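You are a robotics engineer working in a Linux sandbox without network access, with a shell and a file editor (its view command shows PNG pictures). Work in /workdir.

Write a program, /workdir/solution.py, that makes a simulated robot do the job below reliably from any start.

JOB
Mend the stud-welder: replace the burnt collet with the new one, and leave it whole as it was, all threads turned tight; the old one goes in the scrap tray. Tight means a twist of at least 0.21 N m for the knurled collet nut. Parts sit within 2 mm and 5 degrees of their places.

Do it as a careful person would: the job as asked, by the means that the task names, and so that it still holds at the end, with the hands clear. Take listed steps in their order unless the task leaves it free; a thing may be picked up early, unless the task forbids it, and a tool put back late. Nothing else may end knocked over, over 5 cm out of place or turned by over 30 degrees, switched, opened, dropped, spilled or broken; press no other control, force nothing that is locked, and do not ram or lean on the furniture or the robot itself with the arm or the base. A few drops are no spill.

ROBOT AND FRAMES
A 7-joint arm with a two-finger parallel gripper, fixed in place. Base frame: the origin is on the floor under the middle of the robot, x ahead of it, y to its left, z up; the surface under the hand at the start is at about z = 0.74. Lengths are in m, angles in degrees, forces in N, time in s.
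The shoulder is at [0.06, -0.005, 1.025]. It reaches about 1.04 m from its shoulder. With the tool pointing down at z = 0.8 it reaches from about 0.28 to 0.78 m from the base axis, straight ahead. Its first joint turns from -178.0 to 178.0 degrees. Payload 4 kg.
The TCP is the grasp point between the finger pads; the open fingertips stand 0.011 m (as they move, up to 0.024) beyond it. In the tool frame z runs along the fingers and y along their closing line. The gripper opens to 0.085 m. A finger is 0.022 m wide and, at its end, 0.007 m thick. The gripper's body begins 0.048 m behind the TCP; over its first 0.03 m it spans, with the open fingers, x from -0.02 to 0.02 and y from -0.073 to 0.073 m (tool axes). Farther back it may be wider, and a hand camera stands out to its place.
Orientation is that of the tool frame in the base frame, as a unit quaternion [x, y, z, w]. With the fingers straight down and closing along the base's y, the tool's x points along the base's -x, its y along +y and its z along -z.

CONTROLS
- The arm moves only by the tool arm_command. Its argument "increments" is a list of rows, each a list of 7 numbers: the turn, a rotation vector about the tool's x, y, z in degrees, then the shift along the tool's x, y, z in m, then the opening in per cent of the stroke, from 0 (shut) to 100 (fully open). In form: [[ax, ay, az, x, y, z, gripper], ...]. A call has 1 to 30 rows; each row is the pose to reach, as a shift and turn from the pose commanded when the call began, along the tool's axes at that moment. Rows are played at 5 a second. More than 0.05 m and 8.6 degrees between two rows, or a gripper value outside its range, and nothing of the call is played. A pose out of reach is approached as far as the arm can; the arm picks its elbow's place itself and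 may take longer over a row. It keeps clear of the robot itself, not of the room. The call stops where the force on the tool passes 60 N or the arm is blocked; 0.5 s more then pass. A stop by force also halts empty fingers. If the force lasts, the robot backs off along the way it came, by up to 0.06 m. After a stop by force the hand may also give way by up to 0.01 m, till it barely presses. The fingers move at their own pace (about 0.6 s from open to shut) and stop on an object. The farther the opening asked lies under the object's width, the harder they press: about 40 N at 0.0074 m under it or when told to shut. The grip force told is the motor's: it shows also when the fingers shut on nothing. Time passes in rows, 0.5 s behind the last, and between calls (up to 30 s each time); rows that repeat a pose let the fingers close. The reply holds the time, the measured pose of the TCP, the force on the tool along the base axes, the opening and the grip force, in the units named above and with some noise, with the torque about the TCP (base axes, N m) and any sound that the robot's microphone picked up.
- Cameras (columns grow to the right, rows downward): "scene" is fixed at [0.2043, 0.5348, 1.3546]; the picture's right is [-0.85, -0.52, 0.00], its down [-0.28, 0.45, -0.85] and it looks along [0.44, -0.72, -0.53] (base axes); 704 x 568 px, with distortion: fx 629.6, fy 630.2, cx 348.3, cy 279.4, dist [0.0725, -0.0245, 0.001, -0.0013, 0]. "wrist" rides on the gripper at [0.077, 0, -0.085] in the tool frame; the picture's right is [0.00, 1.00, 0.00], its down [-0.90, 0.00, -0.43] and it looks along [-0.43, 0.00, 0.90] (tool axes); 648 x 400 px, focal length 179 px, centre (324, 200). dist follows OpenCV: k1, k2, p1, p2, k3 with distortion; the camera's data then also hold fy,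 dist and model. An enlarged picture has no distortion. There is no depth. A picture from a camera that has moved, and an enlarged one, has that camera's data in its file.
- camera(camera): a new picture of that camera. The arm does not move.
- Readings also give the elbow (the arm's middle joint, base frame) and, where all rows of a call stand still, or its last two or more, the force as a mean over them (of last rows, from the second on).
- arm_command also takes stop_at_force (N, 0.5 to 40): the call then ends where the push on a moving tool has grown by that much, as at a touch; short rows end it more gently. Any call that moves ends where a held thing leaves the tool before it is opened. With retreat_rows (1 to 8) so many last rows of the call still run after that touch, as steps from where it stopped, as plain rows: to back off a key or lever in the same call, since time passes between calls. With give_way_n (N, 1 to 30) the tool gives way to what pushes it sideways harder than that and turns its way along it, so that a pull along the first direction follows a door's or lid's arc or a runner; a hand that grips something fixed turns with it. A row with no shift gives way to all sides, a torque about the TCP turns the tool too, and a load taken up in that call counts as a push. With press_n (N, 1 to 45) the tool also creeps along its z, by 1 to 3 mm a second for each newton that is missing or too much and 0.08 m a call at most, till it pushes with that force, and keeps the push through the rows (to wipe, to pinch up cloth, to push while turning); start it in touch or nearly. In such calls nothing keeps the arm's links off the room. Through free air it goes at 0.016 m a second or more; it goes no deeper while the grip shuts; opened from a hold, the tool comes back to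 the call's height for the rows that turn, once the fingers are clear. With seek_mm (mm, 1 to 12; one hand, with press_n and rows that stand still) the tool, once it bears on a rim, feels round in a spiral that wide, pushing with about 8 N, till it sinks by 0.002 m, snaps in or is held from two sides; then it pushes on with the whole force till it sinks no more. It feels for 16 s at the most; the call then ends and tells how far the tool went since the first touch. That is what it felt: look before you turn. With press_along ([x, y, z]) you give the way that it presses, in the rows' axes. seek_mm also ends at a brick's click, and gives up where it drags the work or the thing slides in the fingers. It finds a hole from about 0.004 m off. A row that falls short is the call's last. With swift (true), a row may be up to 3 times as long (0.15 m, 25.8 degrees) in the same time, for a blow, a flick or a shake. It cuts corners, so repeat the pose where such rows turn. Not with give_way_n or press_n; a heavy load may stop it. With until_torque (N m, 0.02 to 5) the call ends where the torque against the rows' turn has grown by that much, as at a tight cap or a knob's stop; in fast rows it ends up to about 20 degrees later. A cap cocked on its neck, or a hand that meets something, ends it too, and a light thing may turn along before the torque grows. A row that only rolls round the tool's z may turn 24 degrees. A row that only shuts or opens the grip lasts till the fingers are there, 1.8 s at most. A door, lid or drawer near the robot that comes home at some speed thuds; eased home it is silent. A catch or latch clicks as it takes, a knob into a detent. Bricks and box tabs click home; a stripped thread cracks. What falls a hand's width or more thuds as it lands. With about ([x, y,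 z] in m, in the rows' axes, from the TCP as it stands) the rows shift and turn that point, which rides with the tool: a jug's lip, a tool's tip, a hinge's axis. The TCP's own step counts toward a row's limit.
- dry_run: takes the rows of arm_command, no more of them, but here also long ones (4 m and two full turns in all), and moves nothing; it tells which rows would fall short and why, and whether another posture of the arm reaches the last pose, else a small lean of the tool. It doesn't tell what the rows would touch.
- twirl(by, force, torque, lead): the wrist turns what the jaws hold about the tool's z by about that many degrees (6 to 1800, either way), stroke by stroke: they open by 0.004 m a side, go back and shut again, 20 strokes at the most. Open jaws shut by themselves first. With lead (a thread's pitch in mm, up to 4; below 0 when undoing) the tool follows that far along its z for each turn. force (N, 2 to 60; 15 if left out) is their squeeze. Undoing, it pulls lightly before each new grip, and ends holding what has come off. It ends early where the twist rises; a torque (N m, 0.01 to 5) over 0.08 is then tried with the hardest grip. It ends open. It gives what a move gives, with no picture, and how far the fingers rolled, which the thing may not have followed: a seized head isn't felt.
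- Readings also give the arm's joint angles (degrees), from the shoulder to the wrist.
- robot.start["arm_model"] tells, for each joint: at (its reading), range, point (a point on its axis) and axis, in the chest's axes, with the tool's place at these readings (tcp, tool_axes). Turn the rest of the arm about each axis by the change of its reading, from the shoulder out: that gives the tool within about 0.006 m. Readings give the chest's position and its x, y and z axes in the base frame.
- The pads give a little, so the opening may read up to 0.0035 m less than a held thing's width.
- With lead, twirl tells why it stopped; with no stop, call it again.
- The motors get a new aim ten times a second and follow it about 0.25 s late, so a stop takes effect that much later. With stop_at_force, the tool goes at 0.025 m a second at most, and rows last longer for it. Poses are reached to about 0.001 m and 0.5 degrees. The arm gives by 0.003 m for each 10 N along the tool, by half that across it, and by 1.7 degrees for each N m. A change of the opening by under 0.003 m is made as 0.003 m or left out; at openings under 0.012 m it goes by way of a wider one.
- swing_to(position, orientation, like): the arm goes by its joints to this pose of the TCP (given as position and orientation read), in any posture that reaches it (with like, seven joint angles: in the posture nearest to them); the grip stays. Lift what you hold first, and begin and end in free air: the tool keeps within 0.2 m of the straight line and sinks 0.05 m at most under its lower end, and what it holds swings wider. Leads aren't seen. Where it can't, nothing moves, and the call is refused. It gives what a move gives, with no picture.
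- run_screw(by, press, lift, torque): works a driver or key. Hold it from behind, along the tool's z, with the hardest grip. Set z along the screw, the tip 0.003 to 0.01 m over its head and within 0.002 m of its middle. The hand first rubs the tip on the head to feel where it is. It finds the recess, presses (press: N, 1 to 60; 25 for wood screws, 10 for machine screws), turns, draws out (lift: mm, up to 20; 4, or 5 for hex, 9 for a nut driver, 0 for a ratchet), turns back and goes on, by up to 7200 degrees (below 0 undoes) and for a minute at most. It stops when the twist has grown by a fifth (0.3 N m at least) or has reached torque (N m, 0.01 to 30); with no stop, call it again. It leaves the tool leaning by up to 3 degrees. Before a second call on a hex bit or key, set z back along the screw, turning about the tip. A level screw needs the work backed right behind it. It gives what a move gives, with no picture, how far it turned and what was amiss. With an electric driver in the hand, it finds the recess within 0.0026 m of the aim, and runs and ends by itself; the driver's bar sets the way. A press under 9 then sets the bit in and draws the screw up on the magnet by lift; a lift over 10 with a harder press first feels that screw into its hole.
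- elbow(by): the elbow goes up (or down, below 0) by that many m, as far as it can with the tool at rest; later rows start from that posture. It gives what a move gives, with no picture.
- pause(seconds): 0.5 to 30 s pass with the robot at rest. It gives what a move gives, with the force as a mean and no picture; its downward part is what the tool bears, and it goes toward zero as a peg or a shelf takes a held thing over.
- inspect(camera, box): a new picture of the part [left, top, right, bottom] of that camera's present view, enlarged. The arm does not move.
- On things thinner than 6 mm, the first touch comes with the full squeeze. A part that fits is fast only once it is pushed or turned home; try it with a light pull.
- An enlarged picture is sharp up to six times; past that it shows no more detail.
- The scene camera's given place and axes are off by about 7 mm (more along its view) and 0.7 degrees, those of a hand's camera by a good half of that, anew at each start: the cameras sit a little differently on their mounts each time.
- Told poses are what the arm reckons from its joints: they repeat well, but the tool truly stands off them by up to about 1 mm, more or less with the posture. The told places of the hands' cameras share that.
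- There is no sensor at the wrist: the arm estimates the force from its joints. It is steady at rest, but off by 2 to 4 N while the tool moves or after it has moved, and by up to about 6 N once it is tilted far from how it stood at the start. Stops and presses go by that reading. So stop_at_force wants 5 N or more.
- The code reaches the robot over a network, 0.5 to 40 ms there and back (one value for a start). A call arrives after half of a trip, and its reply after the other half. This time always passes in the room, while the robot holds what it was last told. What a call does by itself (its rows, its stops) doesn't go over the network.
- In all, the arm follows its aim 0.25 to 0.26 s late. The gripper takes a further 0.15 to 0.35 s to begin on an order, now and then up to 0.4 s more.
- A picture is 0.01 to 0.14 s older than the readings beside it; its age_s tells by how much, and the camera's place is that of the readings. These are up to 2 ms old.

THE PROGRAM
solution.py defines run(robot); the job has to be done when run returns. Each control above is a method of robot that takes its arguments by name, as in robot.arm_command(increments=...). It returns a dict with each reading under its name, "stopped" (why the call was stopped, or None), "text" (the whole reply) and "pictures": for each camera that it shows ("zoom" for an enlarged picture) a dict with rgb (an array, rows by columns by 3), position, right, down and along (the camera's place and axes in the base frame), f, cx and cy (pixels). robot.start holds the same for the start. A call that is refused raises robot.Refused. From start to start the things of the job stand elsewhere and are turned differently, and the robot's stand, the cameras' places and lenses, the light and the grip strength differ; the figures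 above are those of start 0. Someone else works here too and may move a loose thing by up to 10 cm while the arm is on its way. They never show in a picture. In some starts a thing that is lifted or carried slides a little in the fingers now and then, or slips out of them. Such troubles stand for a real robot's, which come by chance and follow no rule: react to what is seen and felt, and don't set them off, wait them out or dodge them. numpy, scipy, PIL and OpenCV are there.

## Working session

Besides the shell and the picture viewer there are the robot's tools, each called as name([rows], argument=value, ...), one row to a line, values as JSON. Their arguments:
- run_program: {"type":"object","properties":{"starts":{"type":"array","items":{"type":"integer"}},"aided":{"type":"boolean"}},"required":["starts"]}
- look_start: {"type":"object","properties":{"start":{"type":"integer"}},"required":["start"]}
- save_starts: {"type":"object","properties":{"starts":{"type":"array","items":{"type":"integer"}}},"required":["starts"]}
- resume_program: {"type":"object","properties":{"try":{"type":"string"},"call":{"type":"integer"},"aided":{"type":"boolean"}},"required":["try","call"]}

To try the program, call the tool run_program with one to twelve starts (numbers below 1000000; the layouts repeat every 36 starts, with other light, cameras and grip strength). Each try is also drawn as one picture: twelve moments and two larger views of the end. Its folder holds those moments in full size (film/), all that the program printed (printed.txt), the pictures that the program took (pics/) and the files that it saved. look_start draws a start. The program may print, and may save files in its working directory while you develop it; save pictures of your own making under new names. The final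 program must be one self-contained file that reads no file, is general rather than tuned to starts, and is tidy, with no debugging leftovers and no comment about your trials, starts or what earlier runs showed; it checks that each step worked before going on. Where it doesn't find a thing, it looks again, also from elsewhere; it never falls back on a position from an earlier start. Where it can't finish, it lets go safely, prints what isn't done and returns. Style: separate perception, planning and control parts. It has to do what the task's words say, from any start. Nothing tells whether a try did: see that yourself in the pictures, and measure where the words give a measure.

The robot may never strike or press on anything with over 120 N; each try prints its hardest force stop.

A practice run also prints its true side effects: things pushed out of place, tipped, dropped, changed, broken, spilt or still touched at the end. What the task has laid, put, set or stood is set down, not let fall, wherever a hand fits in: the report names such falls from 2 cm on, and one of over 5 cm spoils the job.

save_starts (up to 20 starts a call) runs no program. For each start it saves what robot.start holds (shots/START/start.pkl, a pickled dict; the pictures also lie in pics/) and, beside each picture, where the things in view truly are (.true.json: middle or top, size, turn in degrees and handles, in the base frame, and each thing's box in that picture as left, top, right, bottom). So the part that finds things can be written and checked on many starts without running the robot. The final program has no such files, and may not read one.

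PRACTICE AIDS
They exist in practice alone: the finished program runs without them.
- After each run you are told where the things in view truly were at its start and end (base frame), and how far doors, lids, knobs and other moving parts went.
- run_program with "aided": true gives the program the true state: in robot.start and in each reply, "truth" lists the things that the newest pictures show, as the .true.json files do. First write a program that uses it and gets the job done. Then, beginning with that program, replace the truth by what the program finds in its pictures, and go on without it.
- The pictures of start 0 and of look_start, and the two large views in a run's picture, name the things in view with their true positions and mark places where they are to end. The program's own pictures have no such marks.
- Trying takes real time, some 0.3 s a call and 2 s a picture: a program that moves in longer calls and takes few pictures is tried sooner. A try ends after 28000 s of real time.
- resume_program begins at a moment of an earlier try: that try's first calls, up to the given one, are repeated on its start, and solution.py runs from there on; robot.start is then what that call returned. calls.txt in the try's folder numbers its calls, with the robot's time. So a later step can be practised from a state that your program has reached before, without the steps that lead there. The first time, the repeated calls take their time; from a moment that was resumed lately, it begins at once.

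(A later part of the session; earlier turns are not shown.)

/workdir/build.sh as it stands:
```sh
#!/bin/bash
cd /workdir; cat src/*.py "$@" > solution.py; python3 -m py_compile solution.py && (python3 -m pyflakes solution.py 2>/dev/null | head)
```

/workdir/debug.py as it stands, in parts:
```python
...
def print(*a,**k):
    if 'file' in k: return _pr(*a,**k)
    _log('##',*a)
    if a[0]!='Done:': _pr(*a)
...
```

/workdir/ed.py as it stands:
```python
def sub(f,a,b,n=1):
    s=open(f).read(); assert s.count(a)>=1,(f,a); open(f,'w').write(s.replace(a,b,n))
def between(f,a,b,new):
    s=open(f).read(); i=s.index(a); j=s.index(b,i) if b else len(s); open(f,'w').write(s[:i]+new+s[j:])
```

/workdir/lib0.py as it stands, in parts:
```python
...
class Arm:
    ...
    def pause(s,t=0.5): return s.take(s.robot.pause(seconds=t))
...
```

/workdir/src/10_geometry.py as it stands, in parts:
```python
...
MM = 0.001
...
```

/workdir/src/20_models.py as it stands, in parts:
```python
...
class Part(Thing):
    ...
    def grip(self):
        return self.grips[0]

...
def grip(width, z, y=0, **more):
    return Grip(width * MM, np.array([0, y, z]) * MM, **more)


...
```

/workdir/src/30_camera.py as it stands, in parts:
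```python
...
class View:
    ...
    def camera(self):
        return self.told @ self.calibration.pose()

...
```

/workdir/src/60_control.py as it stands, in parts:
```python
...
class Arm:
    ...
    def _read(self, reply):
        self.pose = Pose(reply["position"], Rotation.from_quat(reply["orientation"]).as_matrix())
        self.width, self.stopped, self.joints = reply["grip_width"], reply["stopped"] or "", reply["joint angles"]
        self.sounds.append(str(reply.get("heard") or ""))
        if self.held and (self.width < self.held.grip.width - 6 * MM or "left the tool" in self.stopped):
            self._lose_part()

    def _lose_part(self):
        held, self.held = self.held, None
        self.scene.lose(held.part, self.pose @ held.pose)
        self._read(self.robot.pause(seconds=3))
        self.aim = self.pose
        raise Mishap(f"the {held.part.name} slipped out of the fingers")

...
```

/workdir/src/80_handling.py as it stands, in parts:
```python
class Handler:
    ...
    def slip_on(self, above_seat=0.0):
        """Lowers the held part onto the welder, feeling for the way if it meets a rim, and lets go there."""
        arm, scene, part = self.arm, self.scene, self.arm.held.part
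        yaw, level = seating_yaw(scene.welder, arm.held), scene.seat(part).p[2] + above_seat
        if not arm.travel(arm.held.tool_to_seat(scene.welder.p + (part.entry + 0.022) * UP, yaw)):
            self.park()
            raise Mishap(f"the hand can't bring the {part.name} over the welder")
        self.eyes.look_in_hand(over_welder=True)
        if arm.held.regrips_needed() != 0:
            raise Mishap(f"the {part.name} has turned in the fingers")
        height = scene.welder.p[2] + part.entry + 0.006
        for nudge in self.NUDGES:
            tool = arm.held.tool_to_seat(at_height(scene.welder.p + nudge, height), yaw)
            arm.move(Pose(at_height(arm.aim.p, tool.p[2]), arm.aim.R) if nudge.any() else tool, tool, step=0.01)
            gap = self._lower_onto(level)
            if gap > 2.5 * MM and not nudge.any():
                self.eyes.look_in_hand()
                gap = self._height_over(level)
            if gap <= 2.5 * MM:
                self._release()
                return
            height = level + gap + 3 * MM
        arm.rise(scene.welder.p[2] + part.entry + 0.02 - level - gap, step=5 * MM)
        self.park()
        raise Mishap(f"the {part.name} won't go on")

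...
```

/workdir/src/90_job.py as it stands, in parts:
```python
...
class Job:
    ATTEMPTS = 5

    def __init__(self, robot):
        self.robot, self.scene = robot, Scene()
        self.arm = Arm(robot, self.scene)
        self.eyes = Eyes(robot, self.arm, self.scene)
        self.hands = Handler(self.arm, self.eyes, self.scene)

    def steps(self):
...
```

run_program(starts=[151,187,183,195,192,197,199,196], aided=true)

```text
start 151: the program ran to its end; ended at 679 s after 317 calls; force stops 0; side effects: none; picture: runs/039_start151/film.png
truly, at the start (base frame, m): new collet middle [0.826, -0.182, 0.767], turned -147.0 degrees; white spatter guard middle [0.64, -0.23, 0.841], turned -90.0 degrees; knurled collet nut middle [0.64, -0.23, 0.835], turned -90.0 degrees; gun foot middle [0.64, -0.23, 0.876], turned -90.0 degrees; burnt collet middle [0.64, -0.23, 0.845], turned -90.0 degrees; scrap top [0.64, 0.16, 0.744], turned -90.0 degrees; scrap tray middle [0.64, 0.16, 0.752], turned -90.0 degrees
truly, at the end (base frame, m): new collet middle [0.64, -0.231, 0.845], turned 168.0 degrees; white spatter guard middle [0.641, -0.23, 0.841], turned -105.0 degrees; gun foot middle [0.64, -0.23, 0.876], turned -90.0 degrees

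start 187: the program ran to its end; ended at 711 s after 347 calls; force stops 0; side effects: none; picture: runs/039_start187/film.png
truly, at the start (base frame, m): new collet middle [0.826, -0.182, 0.767], turned -147.0 degrees; white spatter guard middle [0.64, -0.23, 0.841], turned -90.0 degrees; knurled collet nut middle [0.64, -0.23, 0.835], turned -90.0 degrees; gun foot middle [0.64, -0.23, 0.876], turned -90.0 degrees; scrap top [0.64, 0.16, 0.744], turned -90.0 degrees
truly, at the end (base frame, m): new collet middle [0.64, -0.23, 0.845], turned 123.0 degrees; white spatter guard middle [0.64, -0.231, 0.841], turned -101.0 degrees; knurled collet nut middle [0.64, -0.23, 0.835], turned -158.0 degrees; gun foot middle [0.64, -0.23, 0.876], turned -90.0 degrees; burnt collet middle [0.641, 0.162, 0.771], turned -104.0 degrees; scrap top [0.64, 0.16, 0.744], turned -90.0 degrees
Trying again, as the spatter guard slipped out of the fingers

start 183: the program ran to its end; ended at 675 s after 322 calls; force stops 0; side effects: none; picture: runs/039_start183/film.png
truly, at the start (base frame, m): new collet middle [0.761, 0.061, 0.767], turned 76.0 degrees; white spatter guard middle [0.69, -0.13, 0.841], turned -90.0 degrees; knurled collet nut middle [0.69, -0.13, 0.835], turned -90.0 degrees; gun foot middle [0.69, -0.13, 0.876], turned -90.0 degrees; scrap top [0.69, 0.26, 0.744], turned -90.0 degrees
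truly, at the end (base frame, m): new collet middle [0.69, -0.13, 0.845], turned 76.0 degrees; white spatter guard middle [0.689, -0.131, 0.841], turned -90.0 degrees; knurled collet nut middle [0.69, -0.13, 0.835], turned -145.0 degrees; gun foot middle [0.69, -0.13, 0.876], turned -90.0 degrees; burnt collet middle [0.691, 0.26, 0.771], turned -113.0 degrees; scrap top [0.69, 0.26, 0.744], turned -90.0 degrees

start 195: the program ran to its end; ended at 840 s after 415 calls; force stops 0; side effects: none; picture: runs/039_start195/film.png
truly, at the start (base frame, m): new collet middle [0.724, -0.269, 0.767], turned 132.0 degrees; white spatter guard middle [0.64, -0.28, 0.841], turned -90.0 degrees; knurled collet nut middle [0.64, -0.28, 0.835], turned -90.0 degrees; gun foot middle [0.64, -0.28, 0.876], turned -90.0 degrees; scrap top [0.64, 0.11, 0.744], turned -90.0 degrees
truly, at the end (base frame, m): new collet middle [0.64, -0.28, 0.845], turned 132.0 degrees; white spatter guard middle [0.639, -0.281, 0.841], turned -105.0 degrees; knurled collet nut middle [0.64, -0.28, 0.835], turned -151.0 degrees; gun foot middle [0.64, -0.28, 0.876], turned -90.0 degrees; burnt collet middle [0.64, 0.113, 0.771], turned -109.0 degrees; scrap top [0.64, 0.11, 0.744], turned -90.0 degrees
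Trying again, as the new collet slipped out of the fingers
Trying again, as the gun foot slipped out of the fingers

start 192: the program ran to its end; ended at 761 s after 363 calls; force stops 0; side effects: none; picture: runs/039_start192/film.png
truly, at the start (base frame, m): new collet middle [0.44, -0.67, 0.767], turned -60.0 degrees; white spatter guard middle [0.255, -0.58, 0.841], turned -135.0 degrees; gun foot middle [0.255, -0.58, 0.876], turned -135.0 degrees; scrap top [0.53, -0.304, 0.744], turned -135.0 degrees; scrap tray middle [0.53, -0.304, 0.752], turned -135.0 degrees
truly, at the end (base frame, m): new collet middle [0.254, -0.58, 0.845], turned -148.0 degrees; white spatter guard middle [0.254, -0.58, 0.841], turned 105.0 degrees; gun foot middle [0.255, -0.58, 0.876], turned -135.0 degrees; burnt collet middle [0.53, -0.304, 0.771], turned -93.0 degrees; scrap top [0.53, -0.304, 0.744], turned -135.0 degrees
Trying again, as the gun foot slipped out of the fingers
Trying again, as the collet nut is no longer where it was

start 197: the program ran to its end; ended at 713 s after 337 calls; force stops 0; side effects: none; picture: runs/039_start197/film.png
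truly, at the start (base frame, m): new collet middle [0.747, 0.019, 0.767], turned -77.0 degrees; white spatter guard middle [0.64, -0.08, 0.841], turned -90.0 degrees; knurled collet nut middle [0.64, -0.08, 0.835], turned -90.0 degrees; gun foot middle [0.64, -0.08, 0.876], turned -90.0 degrees; scrap top [0.64, 0.31, 0.744], turned -90.0 degrees
truly, at the end (base frame, m): new collet middle [0.64, -0.08, 0.845], turned -77.0 degrees; white spatter guard middle [0.64, -0.081, 0.841], turned -90.0 degrees; knurled collet nut middle [0.64, -0.08, 0.835], turned -166.0 degrees; gun foot middle [0.64, -0.08, 0.876], turned -90.0 degrees; burnt collet middle [0.64, 0.311, 0.771], turned -101.0 degrees; scrap top [0.64, 0.31, 0.744], turned -90.0 degrees
Trying again, as the gun foot slipped out of the fingers

start 199: the program ran to its end; ended at 706 s after 334 calls; force stops 0; side effects: none; picture: runs/039_start199/film.png
truly, at the start (base frame, m): new collet middle [0.607, -0.143, 0.767], turned 102.0 degrees; white spatter guard middle [0.59, -0.28, 0.841], turned -90.0 degrees; knurled collet nut middle [0.59, -0.28, 0.835], turned -90.0 degrees; gun foot middle [0.59, -0.28, 0.876], turned -90.0 degrees; scrap top [0.59, 0.11, 0.744], turned -90.0 degrees
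truly, at the end (base frame, m): new collet middle [0.59, -0.281, 0.845], turned 57.0 degrees; white spatter guard middle [0.59, -0.28, 0.841], turned -105.0 degrees; knurled collet nut middle [0.59, -0.28, 0.835], turned -145.0 degrees; gun foot middle [0.59, -0.28, 0.876], turned -90.0 degrees; burnt collet middle [0.591, 0.113, 0.771], turned -108.0 degrees; scrap top [0.59, 0.11, 0.744], turned -90.0 degrees
Trying again, as the gun foot slipped out of the fingers
Trying again, as the arm fell short (stopped in row 6: the held thing left the tool; the commanded pose is now the measured one)

start 196: the program ran to its end; ended at 846 s after 384 calls; force stops 0; side effects: none; picture: runs/039_start196/film.png
truly, at the start (base frame, m): new collet middle [0.577, -0.043, 0.767], turned -109.0 degrees; white spatter guard middle [0.64, -0.23, 0.841], turned -90.0 degrees; knurled collet nut middle [0.64, -0.23, 0.835], turned -90.0 degrees; gun foot middle [0.64, -0.23, 0.876], turned -90.0 degrees; scrap top [0.64, 0.16, 0.744], turned -90.0 degrees
truly, at the end (base frame, m): new collet middle [0.64, -0.23, 0.845], turned 168.0 degrees; white spatter guard middle [0.639, -0.23, 0.841], turned -105.0 degrees; knurled collet nut middle [0.64, -0.23, 0.835], turned 147.0 degrees; gun foot middle [0.64, -0.23, 0.876], turned -90.0 degrees; burnt collet middle [0.64, 0.162, 0.771], turned -137.0 degrees; scrap top [0.64, 0.16, 0.744], turned -90.0 degrees
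Trying again, as the collet nut slipped out of the fingers
```

```bash
cd /workdir && for s in 187 195 192 197 196; do echo == $s; grep -B3 -A1 "slipped out" runs/039_start$s/log.txt | cut -c1-190; done; echo == 199; grep -B4 -A22 "gun foot slipped out" runs/039_start199/log.txt | cut -c1-190
```

```text
== 187
[ 60  106] locate_again spatter guard moved [0.1 0.4 0. ] err [0.2 0.  0. ] tilt 0 [0.68] 
[ 65  116] locate_in_hand spatter guard slid [ 0.3 -0.1 -0.8] turned [ 2.3 -0.   0. ] err [-0.  -0.3  0.2] tilt 1 max 0.57 of 30 
[ 66  118]    stop stopped in row 8: the held thing left the tool; the commanded pose is now the measured one
[ 67  122] ## Trying again, as the spatter guard slipped out of the fingers
[ 80  140] locate spatter guard 2v near [ 501.1 -102.1  751.5] -> sup 0.91 [ 501.2 -102.1  739.6] lean 0.0 yaw -0.0 err [ 0.2 -0.1 -0.4] tilt 0 
== 195
[186  339] grasp new collet grip 0 [ 724.1 -269.1  794.7] angles [0. 0. 0.] posture [719.1   0.   82.5  21.7] open 32
[190  349] locate_again new collet moved [ 0.2 -0.   0. ] err [ 0.3 -0.1  0.7] tilt 0 [0.83] 
[194  356]    stop stopped in row 8: the held thing left the tool; the commanded pose is now the measured one
[195  360] ## Trying again, as the new collet slipped out of the fingers
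[203  370] locate new collet 2v near [ 639.6 -280.3  855. ] -> sup 0.50 [ 643.9 -281.9  807.3] lean 11.4 yaw 1.0 err [-123.3  -13.    85.8] tilt 97 (3.6s)
--
[364  747] grasp gun foot grip 0 [ 503.6 -344.9  764.1] angles [-85.7   0.    0. ] posture [560.9   0.   47.  -48.2] open 58
[370  761] locate_again gun foot moved [ 0.2 -0.5  0. ] err [-0.2 -0.5  0. ] tilt 0 [0.83] 
[374  767]    stop stopped in row 4: the held thing left the tool; the commanded pose is now the measured one
[375  770] ## Trying again, as the gun foot slipped out of the fingers
[388  789] locate gun foot 2v near [ 504.3 -350.6  759. ] -> sup 0.93 [ 506.4 -346.7  740.4] lean 0.0 yaw 9.3 err [-0.6  0.3 -0. ] tilt 0 (2.7s)
== 192
[ 50   86]    heard pop
[ 52   90]    heard thud
[ 52   90]    stop stopped in row 11: the held thing left the tool; the commanded pose is now the measured one
[ 53   93] ## Trying again, as the gun foot slipped out of the fingers
[ 64  108] locate gun foot 2v near [ 167.2 -532.9  759. ] -> sup 0.91 [ 166.9 -534.6  740.2] lean 0.0 yaw 135.2 err [-1.1  0.4 -0.2] tilt 0 (2.6s)
== 197
[289  628] locate gun foot 2v near [ 581.3 -300.4  758.8] -> sup 0.93 [ 580.9 -299.9  740.2] lean 0.0 yaw -0.1 err [-0.1 -0.9 -0.2] tilt 0 
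[289  628] grasp gun foot grip 0 [ 580.9 -299.9  763.9] angles [-90.1   0.    0. ] posture [600.5   0.   53.  -60.6] open 58
[295  640] locate_again gun foot moved [-0.1 -0.4  0. ] err [-0.2 -1.3 -0.2] tilt 0 [0.81] 
[300  654] ## Trying again, as the gun foot slipped out of the fingers
[308  664] locate gun foot 2v near [640.1 -80.9 881.3] -> sup 0.94 [640.1 -80.5 863.3] lean 0.0 yaw -0.4 err [ 0.1 -0.5 -0.1] tilt 0 
== 196
[ 72  129] locate_again collet nut moved [-0.2  0.3  0. ] err [-0.3  0.1  0. ] tilt 0 [0.8] 
[138  253] _unscrew [ 639.9 -230.2  835.9] lean 0.0 yaw 0.1 
[141  260]    stop stopped in row 16: the held thing left the tool; the commanded pose is now the measured one
[142  264] ## Trying again, as the collet nut slipped out of the fingers
[153  280] locate collet nut 2v near [ 472.3 -363.   750. ] -> sup 0.80 [ 473.7 -364.3  760.2] lean 180.0 yaw 0.0 err [-0.3 -0.3  0.2] tilt 180 
== 199
[ 42   74] ## Done: find the new collet
[ 42   74] grasp gun foot grip 0 [ 590.1 -280.4  885.9] angles [-90.   0.   0.] posture [621.2   0.   67.9 -62.6] open 58
[ 46   83] locate_again gun foot moved [0.2 0.7 0. ] err [ 0.3  0.3 -0.1] tilt 0 [0.87] 
[ 48   88]    heard pop
[ 51   97] ## Trying again, as the gun foot slipped out of the fingers
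[ 54  102]    heard thud
[ 54  102]    stop stopped in row 6: the held thing left the tool; the commanded pose is now the measured one
[ 54  102] ## Trying again, as the arm fell short (stopped in row 6: the held thing left the tool; the commanded pose is now the measured one)
[ 66  118] locate gun foot 2v near [ 382.3 -341.3  759. ] -> sup 0.89 [ 386.3 -339.8  739.9] lean 0.0 yaw -1.0 err [ 0.3  0.2 -0.5] tilt 0 (2.5s)
[ 66  118] grasp gun foot grip 0 [ 386.3 -339.8  763.6] angles [-91.   0.   0.] posture [470.    0.   34.7 -45.2] open 58
[ 70  130] locate_again gun foot moved [0.1 0.4 0. ] err [ 0.4  0.6 -0.5] tilt 0 [0.87] 
[ 75  136] locate_in_hand gun foot slid [-0.1 -0.2  0. ] turned [-0.  0.  0.] err [ 1.1  0.5 -0.3] tilt 0 max 0.85 of 36 (1.0s)
[ 76  141] _lower_onto gap 0.0 F [-0.3, 2.1, 1.7] off [0.3 0.4 0. ] 
[ 77  142] _release [ 380.3 -339.4  763.6] angles [-91.1   0.2  -0. ] posture [466.2   0.2  34.3 -44.7] 
[ 78  143] ## Done: take the gun foot off
[ 78  143] grasp spatter guard grip 0 [ 590.1 -280.4  856.5] angles [-90.   0.   0.] posture [613.8   0.   63.9 -62.6] open 60
[ 83  153] locate_again spatter guard moved [0.2 0.3 0. ] err [ 0.3 -0.1  0. ] tilt 0 [0.76] 
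[ 88  163] locate_in_hand spatter guard slid [-0.1 -0.2  0.7] turned [0.3 0.  0. ] err [ 0.5  0.2 -0.5] tilt 1 max 0.63 of 29 
[ 89  167] _lower_onto gap -0.7 F [-0.4, 0.6, 1.1] off [ 0.9 -0.3  0. ] 
[ 90  168] _release [ 480.3 -439.7  763.7] angles [-89.8   0.1   0.1] posture [606.6   0.1  54.  -43.7] 
[ 91  169] ## Done: take the spatter guard off
[ 91  169] grasp collet nut grip 0 [ 590.1 -280.4  853.6] angles [-90.   0.   0.] posture [613.2   0.   63.6 -62.6] open 42
[ 96  179] locate_again collet nut moved [0.1 0.3 0. ] err [ 0.3 -0.1  0. ] tilt 0 [0.85] 
[162  303] _unscrew [ 590.1 -280.4  836.5] lean 0.0 yaw -0.0 
[166  312] locate_in_hand collet nut slid [-0.1 -0.1  0.3] turned [-0.6 -0.   0. ] err [0.9 0.3 0.3] tilt 0 max 0.89 of 31 
[167  316] _lower_onto gap -0.2 F [0.7, 0.8, 1.8] off [ 0.6 -0.   0. ] 
[168  317] _release [ 380.5 -500.2  764.9] angles [-89.7   0.   -0.2] posture [592.4   0.2  51.9 -32.8] 
```

```bash
cd /workdir && sed -n 46,56p runs/039_start199/calls.txt; sed -n 295,303p runs/039_start197/calls.txt; ls runs/039_start199/ runs/039_start199/film; ls runs/039_start199/pics | sed -n 30,50p | tr '\n' ' '; grep -h "gun foot slid" runs/0[23]*/log.txt | grep -v "@@" | awk '{print}' | sed 's/.*slid//' | cut -c1-60 | awk -F'[][]' '{split($2,a," "); if (a[3]>1.5 || a[3]<-1.5) print $0}' | head -20
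```

```text
46 83.2 s inspect
47 85.1 s arm_command
48 87.6 s arm_command
49 88.5 s dry_run
50 93.7 s arm_command
51 97.2 s pause
52 99.3 s arm_command
53 99.8 s dry_run
54 101.5 s arm_command
55 103.6 s arm_command
56 104.1 s dry_run
295 640.3 s inspect
296 641.9 s arm_command
297 644.5 s arm_command
298 645.5 s dry_run
299 650.2 s arm_command
300 653.7 s pause
301 655.8 s arm_command
302 656.2 s dry_run
303 657.1 s arm_command
runs/039_start199/:
calls.txt
cases.pkl
film
film.png
log.txt
pics
printed.txt
solution.py

runs/039_start199/film:
00_0s.png
01_30s.png
02_59s.png
03_94s.png
04_126s.png
05_163s.png
06_208s.png
07_260s.png
08_326s.png
09_457s.png
10_576s.png
11_706s.png
045_wrist.png 049_zoom.json 049_zoom.png 052_zoom.json 052_zoom.png 058_zoom.json 058_zoom.png 074_wrist.json 074_wrist.png 077_zoom.json 077_zoom.png 083_zoom.json 083_zoom.png 088_zoom.json 088_zoom.png 094_zoom.json 094_zoom.png 104_zoom.json 104_zoom.png 110_zoom.json 110_zoom.png  [-0.2  0.4  3.8] turned [ 0.1 -0.  -0. ] err [-0.1  0.7  0.
 [-2.4  0.6  2.6] turned [ 0.2 -0.  -0. ] err [-0.9  1.2  0.
 [-0.2 -0.1  1.9] turned [-0.1 -0.   0. ] err [-0.7 -0.3  0.
 [ 2.6  0.3 13.2] turned [ -0.    0.  -15.1] err [-0.5 -1.2 
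 [ 0.  -0.2  3.5] turned [0.  0.  2.1] err [-0.   0.7 -0.5] 
 [-0.  0. -2.] turned [0.  0.  0.5] err [-0.1  1.1  1. ] til
 [-0.2  0.   4.8] turned [0.1 0.  0. ] err [-0.3 -0.1  0.5] 
```

```bash
cd /workdir && cat > solution.py <<'E'
def run(robot):
    s=robot.start
    print({k:s[k] for k in ('position','grip_width','grasp_force','stopped')}, s['text'][-200:])
    r=robot.camera(camera='wrist'); print([t for t in r['truth'] if 'foot' in t['name']])
    for i in range(3):
        r=robot.pause(seconds=1); print(r['grip_width'],r['grasp_force'],r['ft_force'],r.get('heard'))
    r=robot.camera(camera='wrist'); print([t for t in r['truth'] if 'foot' in t['name']])
E
```

```text
(no output)
```

resume_program(try="039_start199", call=50, aided=true)

```text
start 199: the program ran to its end; ended at 98 s after 5 calls; force stops 0; side effects: sg foot is still touched; picture: runs/040_start199/film.png
truly, at the start (base frame, m): new collet middle [0.607, -0.143, 0.767], turned 102.0 degrees; white spatter guard middle [0.59, -0.28, 0.841], turned -90.0 degrees; knurled collet nut middle [0.59, -0.28, 0.835], turned -90.0 degrees; gun foot middle [0.59, -0.28, 0.876], turned -90.0 degrees; scrap top [0.59, 0.11, 0.744], turned -90.0 degrees
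truly, at the end (base frame, m): new collet middle [0.607, -0.143, 0.767], turned 102.0 degrees; white spatter guard middle [0.59, -0.28, 0.841], turned -90.0 degrees; knurled collet nut middle [0.59, -0.28, 0.835], turned -90.0 degrees; gun foot middle [0.379, -0.34, 0.774], turned -90.0 degrees; burnt collet middle [0.59, -0.28, 0.845], turned -90.0 degrees
{'position': [0.38, -0.3402, 0.7942], 'grip_width': 0.0299, 'grasp_force': 35.3, 'stopped': None} 1.8]
elbow: [0.2421, -0.198, 1.3481]
joints allow a turn about the tool's z of: [190.0, -270.0]
chest position: [0.0001, 0.0002, 1.0247]
chest axes: [[1.0, 0.0, 0.0], [0.0, 1.0, 0.0], [0.0, 0.0, 1.0]]
[{'name': 'gun foot', 'centre': [0.38, -0.34, 0.774], 'size': [0.128, 0.038, 0.027], 'yaw': -90.0, 'tilt': 0, 'foot_top_z': [0.76, 0.787]}]
0.0299 35.4 [0.1, 1.1, -1.1] None
0.0299 35.3 [0.1, 1.3, -0.9] None
0.0299 35.2 [0.1, 1.3, -0.9] None
[{'name': 'gun foot', 'centre': [0.379, -0.34, 0.774], 'size': [0.128, 0.038, 0.027], 'yaw': -90.0, 'tilt': 0, 'foot_top_z': [0.76, 0.787]}]
```

resume_program(try="039_start197", call=299, aided=true)

```text
start 197: the program ran to its end; ended at 655 s after 5 calls; force stops 0; side effects: sg foot is still touched; picture: runs/041_start197/film.png
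truly, at the start (base frame, m): new collet middle [0.747, 0.019, 0.767], turned -77.0 degrees; white spatter guard middle [0.64, -0.08, 0.841], turned -90.0 degrees; knurled collet nut middle [0.64, -0.08, 0.835], turned -90.0 degrees; gun foot middle [0.64, -0.08, 0.876], turned -90.0 degrees; scrap top [0.64, 0.31, 0.744], turned -90.0 degrees
truly, at the end (base frame, m): new collet middle [0.64, -0.08, 0.845], turned -77.0 degrees; white spatter guard middle [0.64, -0.081, 0.841], turned -90.0 degrees; knurled collet nut middle [0.64, -0.08, 0.835], turned -166.0 degrees; gun foot middle [0.64, -0.08, 0.898], turned -90.0 degrees; burnt collet middle [0.64, 0.311, 0.771], turned -101.0 degrees; scrap top [0.64, 0.31, 0.744], turned -90.0 degrees; leaflet middle [1.004, -0.004, 0.873], turned -80.0 degrees; scrap tray middle [0.64, 0.31, 0.752], turned -90.0 degrees
{'position': [0.64, -0.0799, 0.9199], 'grip_width': 0.03, 'grasp_force': 41.3, 'stopped': None} 8.9]
elbow: [0.3469, -0.0281, 1.3308]
joints allow a turn about the tool's z of: [120.0, -290.0]
chest position: [-0.0001, -0.0, 1.0247]
chest axes: [[1.0, 0.0, 0.0], [0.0, 1.0, 0.0], [0.0, 0.0, 1.0]]
[{'name': 'gun foot', 'centre': [0.64, -0.08, 0.898], 'size': [0.128, 0.038, 0.027], 'yaw': -90.0, 'tilt': 2, 'foot_top_z': [0.884, 0.912]}]
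0.03 41.4 [0.8, -0.5, -1.2] None
0.03 41.4 [0.9, -0.3, -1.4] None
0.03 41.5 [1.1, -0.5, -1.3] None
[{'name': 'gun foot', 'centre': [0.64, -0.08, 0.898], 'size': [0.128, 0.038, 0.027], 'yaw': -90.0, 'tilt': 2, 'foot_top_z': [0.884, 0.912]}]
```

resume_program(try="039_start192", call=52, aided=true)

```text
start 192: the program ran to its end; ended at 94 s after 5 calls; force stops 0; side effects: none; picture: runs/042_start192/film.png
truly, at the start (base frame, m): new collet middle [0.44, -0.67, 0.767], turned -60.0 degrees; white spatter guard middle [0.255, -0.58, 0.841], turned -135.0 degrees; gun foot middle [0.255, -0.58, 0.876], turned -135.0 degrees; scrap top [0.53, -0.304, 0.744], turned -135.0 degrees; scrap tray middle [0.53, -0.304, 0.752], turned -135.0 degrees
truly, at the end (base frame, m): new collet middle [0.44, -0.67, 0.767], turned -60.0 degrees; white spatter guard middle [0.255, -0.58, 0.841], turned -135.0 degrees; knurled collet nut middle [0.255, -0.58, 0.835], turned -135.0 degrees; gun foot middle [0.168, -0.535, 0.754], turned -135.0 degrees; burnt collet middle [0.255, -0.58, 0.845], turned -135.0 degrees
{'position': [0.1382, -0.5201, 0.8308], 'grip_width': 0.0, 'grasp_force': 32.0, 'stopped': 'stopped in row 11: the held thing left the tool; the commanded pose is now the measured one'} osition: [-0.0001, -0.0, 1.0249]
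chest axes: [[1.0, 0.0, 0.0], [0.0, 1.0, 0.0], [0.0, 0.0, 1.0]]
heard: thud
stopped in row 11: the held thing left the tool; the commanded pose is now the measured one
[{'name': 'gun foot', 'centre': [0.168, -0.535, 0.754], 'size': [0.128, 0.038, 0.027], 'yaw': -135.0, 'tilt': 0, 'foot_top_z': [0.74, 0.767]}]
0.0 32.5 [-0.5, -1.0, -1.4] None
0.0 32.1 [-0.5, -1.0, -1.4] None
0.0 32.4 [-0.6, -1.0, -1.4] None
[{'name': 'gun foot', 'centre': [0.168, -0.535, 0.754], 'size': [0.128, 0.038, 0.027], 'yaw': -135.0, 'tilt': 0, 'foot_top_z': [0.74, 0.767]}]
```

resume_program(try="039_start187", call=66, aided=true)

```text
start 187: the program ran to its end; ended at 123 s after 5 calls; force stops 0; side effects: sg guard is still touched; picture: runs/043_start187/film.png
truly, at the start (base frame, m): new collet middle [0.826, -0.182, 0.767], turned -147.0 degrees; white spatter guard middle [0.64, -0.23, 0.841], turned -90.0 degrees; knurled collet nut middle [0.64, -0.23, 0.835], turned -90.0 degrees; gun foot middle [0.64, -0.23, 0.876], turned -90.0 degrees; scrap top [0.64, 0.16, 0.744], turned -90.0 degrees
truly, at the end (base frame, m): new collet middle [0.826, -0.182, 0.767], turned -147.0 degrees; white spatter guard middle [0.501, -0.102, 0.748], turned -85.0 degrees; knurled collet nut middle [0.64, -0.23, 0.835], turned -90.0 degrees; gun foot middle [0.441, -0.28, 0.754], turned -90.0 degrees; burnt collet middle [0.64, -0.23, 0.845], turned -90.0 degrees; scrap top [0.64, 0.16, 0.744], turned -90.0 degrees; scrap tray middle [0.64, 0.16, 0.752], turned -90.0 degrees
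{'position': [0.5003, -0.1007, 0.7798], 'grip_width': 0.0, 'grasp_force': 21.9, 'stopped': 'stopped in row 8: the held thing left the tool; the commanded pose is now the measured one'} 130.0]
chest position: [0.0, -0.0001, 1.0248]
chest axes: [[1.0, 0.0, 0.0], [0.0, 1.0, 0.0], [0.0, 0.0, 1.0]]
stopped in row 8: the held thing left the tool; the commanded pose is now the measured one
[{'name': 'gun foot', 'centre': [0.441, -0.28, 0.754], 'size': [0.128, 0.038, 0.027], 'yaw': -90.0, 'tilt': 0, 'foot_top_z': [0.74, 0.767]}]
0.0 22.4 [-0.7, -0.5, 2.7] None
0.0 21.5 [-0.7, -0.5, 2.6] None
0.0 22.1 [-0.7, -0.6, 2.5] None
[{'name': 'gun foot', 'centre': [0.441, -0.28, 0.754], 'size': [0.128, 0.038, 0.027], 'yaw': -90.0, 'tilt': 0, 'foot_top_z': [0.74, 0.767]}]
```

```bash
cd /workdir && python3 - <<'E'
from ed import *
sub('src/60_control.py','''        if self.held and (self.width < self.held.grip.width - 6 * MM or "left the tool" in self.stopped):
            self._lose_part()
''','''        if self.held and self.width < 3 * MM:
            self._lose_part()
        if self.held and self.width < self.held.grip.width - 6 * MM:    # it slid till the pads caught a narrower piece
            self.held = replace(self.held, grip=replace(self.held.grip, width=self.width))
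''')
sub('src/80_handling.py','has turned in the fingers','has shifted in the fingers')
E
./build.sh debug.py; awk 'length>120{print FILENAME": "FNR": "length}' src/*.py
```

```text
(no output)
```

run_program(starts=[197,199,180,181,182,184,185,186,188,189], aided=true)

```text
start 197: the program ran to its end; ended at 681 s after 320 calls; force stops 0; side effects: none; picture: runs/044_start197/film.png
truly, at the start (base frame, m): new collet middle [0.747, 0.019, 0.767], turned -77.0 degrees; white spatter guard middle [0.64, -0.08, 0.841], turned -90.0 degrees; knurled collet nut middle [0.64, -0.08, 0.835], turned -90.0 degrees; gun foot middle [0.64, -0.08, 0.876], turned -90.0 degrees; scrap top [0.64, 0.31, 0.744], turned -90.0 degrees
truly, at the end (base frame, m): new collet middle [0.64, -0.081, 0.845], turned -77.0 degrees; white spatter guard middle [0.64, -0.081, 0.841], turned -90.0 degrees; knurled collet nut middle [0.64, -0.08, 0.835], turned 141.0 degrees; gun foot middle [0.64, -0.08, 0.876], turned -90.0 degrees; burnt collet middle [0.641, 0.31, 0.771], turned -92.0 degrees; scrap top [0.64, 0.31, 0.744], turned -90.0 degrees

start 199: the program ran to its end; ended at 666 s after 312 calls; force stops 0; side effects: none; picture: runs/044_start199/film.png
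truly, at the start (base frame, m): new collet middle [0.607, -0.143, 0.767], turned 102.0 degrees; white spatter guard middle [0.59, -0.28, 0.841], turned -90.0 degrees; knurled collet nut middle [0.59, -0.28, 0.835], turned -90.0 degrees; gun foot middle [0.59, -0.28, 0.876], turned -90.0 degrees; scrap top [0.59, 0.11, 0.744], turned -90.0 degrees
truly, at the end (base frame, m): new collet middle [0.59, -0.281, 0.845], turned 56.0 degrees; white spatter guard middle [0.589, -0.28, 0.841], turned -105.0 degrees; knurled collet nut middle [0.59, -0.28, 0.835], turned -143.0 degrees; gun foot middle [0.59, -0.28, 0.876], turned -90.0 degrees; burnt collet middle [0.591, 0.112, 0.771], turned -116.0 degrees; scrap top [0.59, 0.11, 0.744], turned -90.0 degrees

start 180: the program ran to its end; ended at 709 s after 326 calls; force stops 0; side effects: none; picture: runs/044_start180/film.png
truly, at the start (base frame, m): new collet middle [0.56, -0.008, 0.771], turned 169.0 degrees; white spatter guard middle [0.59, -0.23, 0.841], turned -90.0 degrees; knurled collet nut middle [0.59, -0.23, 0.835], turned -90.0 degrees; gun foot middle [0.59, -0.23, 0.876], turned -90.0 degrees; scrap top [0.59, 0.16, 0.744], turned -90.0 degrees
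truly, at the end (base frame, m): new collet middle [0.59, -0.23, 0.845], turned 168.0 degrees; white spatter guard middle [0.59, -0.23, 0.841], turned -30.0 degrees; knurled collet nut middle [0.59, -0.23, 0.835], turned -144.0 degrees; gun foot middle [0.59, -0.23, 0.876], turned -90.0 degrees; burnt collet middle [0.591, 0.162, 0.771], turned -84.0 degrees; scrap top [0.59, 0.16, 0.744], turned -90.0 degrees

start 181: the program ran to its end; ended at 667 s after 318 calls; force stops 0; side effects: none; picture: runs/044_start181/film.png
truly, at the start (base frame, m): new collet middle [0.543, -0.02, 0.767], turned 128.0 degrees; white spatter guard middle [0.64, -0.28, 0.841], turned -90.0 degrees; knurled collet nut middle [0.64, -0.28, 0.835], turned -90.0 degrees; gun foot middle [0.64, -0.28, 0.876], turned -90.0 degrees; scrap top [0.64, 0.11, 0.744], turned -90.0 degrees; scrap tray middle [0.64, 0.11, 0.752], turned -90.0 degrees
truly, at the end (base frame, m): new collet middle [0.64, -0.28, 0.845], turned 128.0 degrees; white spatter guard middle [0.64, -0.281, 0.841], turned -90.0 degrees; gun foot middle [0.64, -0.28, 0.876], turned -90.0 degrees; burnt collet middle [0.641, 0.113, 0.771], turned -108.0 degrees; scrap top [0.64, 0.11, 0.744], turned -90.0 degrees

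start 182: the program ran to its end; ended at 744 s after 339 calls; force stops 0; side effects: none; picture: runs/044_start182/film.png
truly, at the start (base frame, m): new collet middle [0.59, -0.224, 0.767], turned 152.0 degrees; white spatter guard middle [0.69, -0.23, 0.841], turned -90.0 degrees; knurled collet nut middle [0.69, -0.23, 0.835], turned -90.0 degrees; gun foot middle [0.69, -0.23, 0.876], turned -90.0 degrees; scrap top [0.69, 0.16, 0.744], turned -90.0 degrees
truly, at the end (base frame, m): new collet middle [0.69, -0.23, 0.845], turned 62.0 degrees; white spatter guard middle [0.69, -0.231, 0.841], turned -105.0 degrees; knurled collet nut middle [0.69, -0.23, 0.835], turned 120.0 degrees; gun foot middle [0.69, -0.23, 0.876], turned -90.0 degrees; burnt collet middle [0.69, 0.162, 0.771], turned -76.0 degrees; scrap top [0.69, 0.16, 0.744], turned -90.0 degrees

start 184: the program ran to its end; ended at 783 s after 376 calls; force stops 0; side effects: none; picture: runs/044_start184/film.png
truly, at the start (base frame, m): new collet middle [0.572, 0.003, 0.767], turned -33.0 degrees; white spatter guard middle [0.64, -0.08, 0.841], turned -90.0 degrees; gun foot middle [0.64, -0.08, 0.876], turned -90.0 degrees; scrap top [0.64, 0.31, 0.744], turned -90.0 degrees
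truly, at the end (base frame, m): new collet middle [0.64, -0.081, 0.845], turned 132.0 degrees; white spatter guard middle [0.641, -0.08, 0.841], turned -90.0 degrees; gun foot middle [0.64, -0.08, 0.876], turned -90.0 degrees; burnt collet middle [0.647, 0.314, 0.752], turned -7.0 degrees; scrap top [0.641, 0.313, 0.744], turned -90.0 degrees
Trying again, as the burnt collet slipped out of the fingers

start 185: the program ran to its end; ended at 847 s after 403 calls; force stops 0; side effects: none; picture: runs/044_start185/film.png
truly, at the start (base frame, m): new collet middle [0.618, 0.054, 0.767], turned -129.0 degrees; white spatter guard middle [0.59, -0.08, 0.841], turned -90.0 degrees; gun foot middle [0.59, -0.08, 0.876], turned -90.0 degrees; burnt collet middle [0.59, -0.08, 0.845], turned -90.0 degrees; scrap top [0.59, 0.31, 0.744], turned -90.0 degrees
truly, at the end (base frame, m): new collet middle [0.59, -0.08, 0.845], turned 35.0 degrees; white spatter guard middle [0.59, -0.08, 0.841], turned -75.0 degrees; gun foot middle [0.59, -0.08, 0.876], turned -90.0 degrees; burnt collet middle [0.589, 0.31, 0.771], turned -135.0 degrees; scrap top [0.59, 0.31, 0.744], turned -90.0 degrees
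Trying again, as the collet nut slipped out of the fingers
Trying again, as the collet nut slipped out of the fingers
Trying again, as the collet nut slipped out of the fingers

start 186: the program ran to its end; ended at 712 s after 324 calls; force stops 0; side effects: none; picture: runs/044_start186/film.png
truly, at the start (base frame, m): new collet middle [0.47, -0.014, 0.767], turned -144.0 degrees; white spatter guard middle [0.59, -0.13, 0.841], turned -90.0 degrees; gun foot middle [0.59, -0.13, 0.876], turned -90.0 degrees; scrap top [0.59, 0.26, 0.744], turned -90.0 degrees
truly, at the end (base frame, m): new collet middle [0.59, -0.13, 0.845], turned 141.0 degrees; white spatter guard middle [0.591, -0.13, 0.841], turned -90.0 degrees; knurled collet nut middle [0.59, -0.13, 0.835], turned -34.0 degrees; gun foot middle [0.59, -0.13, 0.876], turned -90.0 degrees; burnt collet middle [0.591, 0.259, 0.771], turned -93.0 degrees; scrap top [0.59, 0.26, 0.744], turned -90.0 degrees

start 188: the program ran to its end; ended at 673 s after 315 calls; force stops 0; side effects: none; picture: runs/044_start188/film.png
truly, at the start (base frame, m): new collet middle [0.648, 0.055, 0.767], turned 69.0 degrees; white spatter guard middle [0.59, -0.13, 0.841], turned -90.0 degrees; gun foot middle [0.59, -0.13, 0.876], turned -90.0 degrees; burnt collet middle [0.59, -0.13, 0.845], turned -90.0 degrees; scrap top [0.59, 0.26, 0.744], turned -90.0 degrees; scrap tray middle [0.59, 0.26, 0.752], turned -90.0 degrees
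truly, at the end (base frame, m): new collet middle [0.59, -0.13, 0.845], turned -7.0 degrees; white spatter guard middle [0.59, -0.131, 0.841], turned -90.0 degrees; gun foot middle [0.59, -0.13, 0.876], turned -90.0 degrees; burnt collet middle [0.589, 0.26, 0.771], turned -93.0 degrees; scrap top [0.59, 0.26, 0.744], turned -90.0 degrees

start 189: the program ran to its end; ended at 718 s after 351 calls; force stops 0; side effects: none; picture: runs/044_start189/film.png
truly, at the start (base frame, m): new collet middle [0.47, -0.12, 0.767], turned 175.0 degrees; white spatter guard middle [0.64, -0.13, 0.841], turned -90.0 degrees; gun foot middle [0.64, -0.13, 0.876], turned -90.0 degrees; scrap top [0.64, 0.26, 0.744], turned -90.0 degrees
truly, at the end (base frame, m): new collet middle [0.64, -0.13, 0.845], turned -170.0 degrees; white spatter guard middle [0.64, -0.13, 0.841], turned -75.0 degrees; gun foot middle [0.64, -0.13, 0.876], turned -90.0 degrees; burnt collet middle [0.642, 0.26, 0.771], turned -107.0 degrees; scrap top [0.64, 0.26, 0.744], turned -90.0 degrees
Trying again, as the gun foot slipped out of the fingers
```

```bash
cd /workdir && grep -B5 -A22 "slipped out" runs/044_start184/log.txt | cut -c1-180; echo ==185; grep -B4 -A3 "slipped out" runs/044_start185/log.txt | cut -c1-180; echo == 189;  grep -B4 -A3 "slipped out" runs/044_start189/log.txt | cut -c1-180
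```

```text
[149  278] ## Done: unscrew the collet nut
[149  278] grasp burnt collet grip 0 [640.7 -80.7 872. ] angles [-90.   0.   0.] posture [606.2   0.   64.3 -82.5] open 32
[154  290] locate_again burnt collet moved [-0.   0.6  0. ] err [ 0.7 -0.1  0. ] tilt 0 [0.86] 
[158  299]    heard thud
[158  299]    stop stopped in row 21: the held thing left the tool; the commanded pose is now the measured one
[159  302] ## Trying again, as the burnt collet slipped out of the fingers
[170  317] locate burnt collet 2v near [730.1 192.7 777. ] -> sup 0.82 [760.6 168.8 751.8] lean 97.0 yaw -60.0 err [0.5 0.2 0.5] tilt 97 
[173  322] find_tray [640.2 312.3 740. ] lean 0.0 yaw 90.5 
[179  331] locate burnt collet 2v near [742.6 200.9 747.3] -> sup 0.75 [760.5 168.8 751.9] lean 97.1 yaw -60.0 err [0.4 0.2 0.5] tilt 97 (4.0s)
[183  343] locate burnt collet 3v near [742.5 200.8 747.3] -> sup 0.74 [760.5 168.9 751.8] lean 97.1 yaw -60.0 err [0.4 0.2 0.5] tilt 97 (4.8s)
[186  351] locate burnt collet 4v near [742.5 200.9 747.2] -> sup 0.74 [760.4 168.9 751.8] lean 97.0 yaw -60.0 err [0.3 0.2 0.6] tilt 97 (3.8s)
[186  351] grasp burnt collet grip 0 [740.5 204.3 765.2] angles [119.3   0.   -0. ] posture [713.7   0.   77.9 102.2] open 32
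[190  363] locate_again burnt collet moved [0.1 0.1 0. ] err [0.5 0.3 0.6] tilt 97 [0.73] 
[195  371] find_tray [641.7 312.9 740. ] lean 0.0 yaw 90.4 
[198  375] locate_in_hand burnt collet slid [-0.   0.1  0.7] turned [-0.  -1.1 -0. ] err [ 0.6  0.3 -0.5] tilt 96 max 0.62 of 30 
[199  379] _lower_onto gap -0.4 F [-0.5, 0.7, 3.1] off [0.5 0.8 0. ] 
[200  380] _release [642.6 327.5 768.2] angles [88.9  0.1  0.1] posture [673.5   0.   67.   59.1] 
[208  388] locate burnt collet 2v near [642.6 323.9 751. ] -> sup 0.80 [648.6 287.1 754.8] lean 96.3 yaw -92.0 err [ 0.3 -0.1 -0.2] tilt 96 
[211  392] find_tray [641.7 310.8 740. ] lean 0.0 yaw 90.4 
[211  392] ## Done: put the burnt collet in the scrap tray
[217  401] locate new collet 2v near [573.    2.7 777.4] -> sup 0.89 [572.9   2.7 740.2] lean 0.0 yaw -0.0 err [ 0.9 -0.3  0.2] tilt 0 
[217  401] grasp new collet grip 0 [572.9   2.7 794.2] angles [105.   0.   0.] posture [518.9   0.   44.5 104.1] open 32
[222  411] locate_again new collet moved [-0.  -0.4  0. ] err [ 0.9 -0.7  0.2] tilt 0 [0.89] 
[229  427] locate_in_hand new collet slid [0.1 0.1 0.8] turned [ 0.2  0.  -0. ] err [ 0.3  0.2 -0.3] tilt 0 max 0.67 of 35 
[229  427] look_in_hand welder [640.5 -80.6 740. ] lean 0.0 yaw 0.0 [0.84] 
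[231  432] _lower_onto gap -0.6 F [0.0, 0.7, 1.8] off [-0.2  0.3  0. ] 
[232  434] _release [640.5 -80.6 871.9] angles [-89.8   0.2   0.1] posture [605.7   0.3  64.2 -82.2] 
[239  441] locate new collet 2v near [640.4 -80.3 854.4] -> sup 0.90 [641.  -81.  818.4] lean 0.0 yaw 165.0 err [ 1.  -0.   0.4] tilt 0 
==185
[ 71  125] grasp collet nut grip 0 [590.2 -81.1 853.6] angles [-90.1   0.    0. ] posture [553.2   0.   55.3 -82. ] open 42
[ 78  139] locate_again collet nut moved [-0.4  0.2  0. ] err [-0.2 -0.9  0. ] tilt 0 [0.82] 
[144  265] _unscrew [590.2 -81.1 836.8] lean 0.0 yaw -0.1 (1.2s)
[147  274]    stop stopped in row 26: the held thing left the tool; the commanded pose is now the measured one
[148  277] ## Trying again, as the collet nut slipped out of the fingers
[163  299] locate collet nut 2v near [ 445.9 -383.   750. ] -> sup 0.84 [ 454.7 -379.6  755. ] lean 89.7 yaw -165.5 err [-0. -1.  0.] tilt 90 
[163  299] grasp collet nut grip 0 [ 443.  -382.5  767.1] angles [13.9  0.   0. ] posture [540.2   0.   44.4  58.5] open 52
[167  306] locate_again collet nut moved [-0.5 -0.2  0. ] err [-0.5 -1.2  0. ] tilt 90 [0.68] 
--
[240  430] locate collet nut 2v near [ 380.4 -380.7  755.2] -> sup 0.76 [ 389.3 -375.2  754.9] lean 89.8 yaw -173.7 err [-0.5 -1.  -0. ] tilt 90 
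[240  430] grasp collet nut grip 0 [ 375.8 -385.8  772.3] angles [-157.9   23.1  -16.3] posture [560.1  26.2  63.  -74. ] open 52
[245  441] locate_again collet nut moved [0.2 0.4 0. ] err [-0.3 -0.5 -0. ] tilt 90 [0.77] 
[250  465]    stop stopped in row 22: the held thing left the tool; the commanded pose is now the measured one
[251  468] ## Trying again, as the collet nut slipped out of the fingers
[266  490] locate collet nut 2v near [682.6   5.4 750. ] -> sup 0.87 [685.5   2.1 755.8] lean 90.0 yaw -60.3 err [-0.4 -1.2 -0.2] tilt 90 
[266  490] grasp collet nut grip 0 [676.4  22.1 770. ] angles [-40.3 -52.3 -25. ] posture [ 602.6   61.5   69.8 -118.3] open 52
[269  496]    roll estimate off by -37 [55.4, 78.5, 58.6, 72.1, -2.3, 54.3, -80.3]
[273  504] locate_again collet nut moved [0.1 0.8 0. ] err [-0.3 -0.5 -0.2] tilt 90 [0.85] 
[277  512]    stop stopped in row 15: the held thing left the tool; the commanded pose is now the measured one
[278  515] ## Trying again, as the collet nut slipped out of the fingers
[289  532] locate collet nut 2v near [666.5   1.9 750. ] -> sup 0.86 [671.    1.2 740.1] lean 0.0 yaw 0.0 err [ 0.  -0.8  0.1] tilt 0 
[289  532] grasp collet nut grip 0 [671.    1.2 764.2] angles [30.  0.  0.] posture [613.    0.   55.1  29.4] open 52
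[296  548] locate_again collet nut moved [-0.3 -0.3  0. ] err [-0.2 -1.1  0.1] tilt 0 [0.8] 
== 189
[ 42   66] grasp gun foot grip 0 [ 639.8 -130.1  885.9] angles [-89.9   0.    0. ] posture [617.2   0.   67.3 -77.8] open 58
[ 46   76] locate_again gun foot moved [0.1 0.3 0. ] err [-0.1  0.2 -0.1] tilt 0 [0.84] 
[ 48   80]    heard pop
[ 50   84]    stop stopped in row 17: the held thing left the tool; the commanded pose is now the measured one
[ 51   88] ## Trying again, as the gun foot slipped out of the fingers
[ 62  104] locate gun foot 2v near [ 559.4 -309.   759. ] -> sup 0.90 [ 556.5 -306.7  740.6] lean 0.0 yaw 0.1 err [0.5 0.3 0.2] tilt 0 (2.2s)
[ 62  104] grasp gun foot grip 0 [ 556.5 -306.7  764.3] angles [-89.9   0.    0. ] posture [583.    0.   50.3 -58.6] open 58
[ 66  116] locate_again gun foot moved [-0.4 -0.4  0. ] err [ 0.1 -0.1  0.2] tilt 0 [0.81] 
```

```bash
cd /workdir && sed -i 's/    ATTEMPTS = 5/    ATTEMPTS = 8/' src/90_job.py && ./build.sh && grep -n "truth\|open(\|pickle\|_log" solution.py; wc -l solution.py; tail -62 solution.py
```

```text
1961 solution.py

    def back_off(self):
        try:
            self.arm.rise(0.03, step=5 * MM)
            self.arm.untangle()
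        except (Mishap, self.robot.Refused) as mishap:
            print(f"While backing off, {mishap}")

    def take_off(self, part):
        self.hands.fetch(part, for_seating=False)
        self.hands.park()

    def scrap(self):
        if not self.is_scrapped():
            self.hands.fetch(BURNT_COLLET, for_seating=False)
            self.eyes.find_tray()
            self.hands.put_in_tray()
            if not self.is_scrapped():
                raise Mishap("the burnt collet isn't in the tray")

    def is_scrapped(self):
        if self.arm.held or self.scene.on_spindle(BURNT_COLLET):
            return False
        self.eyes.find(BURNT_COLLET)
        self.eyes.find_tray()
        return self.scene.in_tray(BURNT_COLLET)

    def put_on(self, part):
        loose_at = THREAD_LENGTH if part is NUT else 0.0
        if not self.scene.is_seated(part, loose_at):
            self.hands.fetch(part)
            self.arm.sounds.clear()
            self.hands.slip_on(loose_at)
        if part is NUT:
            self.hands.screw_down()
        if part is FOOT:
            self.hands.press_foot()
        self.eyes.find(part)
        unheard = part is FOOT and not any("snap" in sound for sound in self.arm.sounds)
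        if not self.scene.is_seated(part, margin=(0.6 if unheard else 2) * MM):
            raise Mishap(f"the {part.name} doesn't sit in its place")

    def withdraw(self):
        """Sets down whatever is still held, and takes the hand clear."""
        arm = self.arm
        for set_down in (self.hands.park, self.hands.let_go):
            with suppress(GiveUp):
                self.persist(lambda: arm.held and set_down())
        if self.scene.bench:
            with suppress(GiveUp):
                return self.persist(self.stand_clear)
        print("The hand is left where it stopped")

    def stand_clear(self):
        arm = self.arm
        above = tool_pose(at_height(0.35 * SHOULDER + 0.65 * arm.aim.p, 1.03), arm.aim.yaw)
        if not (arm.travel(above, FULLY_OPEN) or arm.travel(high_pose(azimuth(arm.aim.p), -90), FULLY_OPEN)):
            raise Mishap("the hand finds no way out")


def run(robot):
    Job(robot).run()
```

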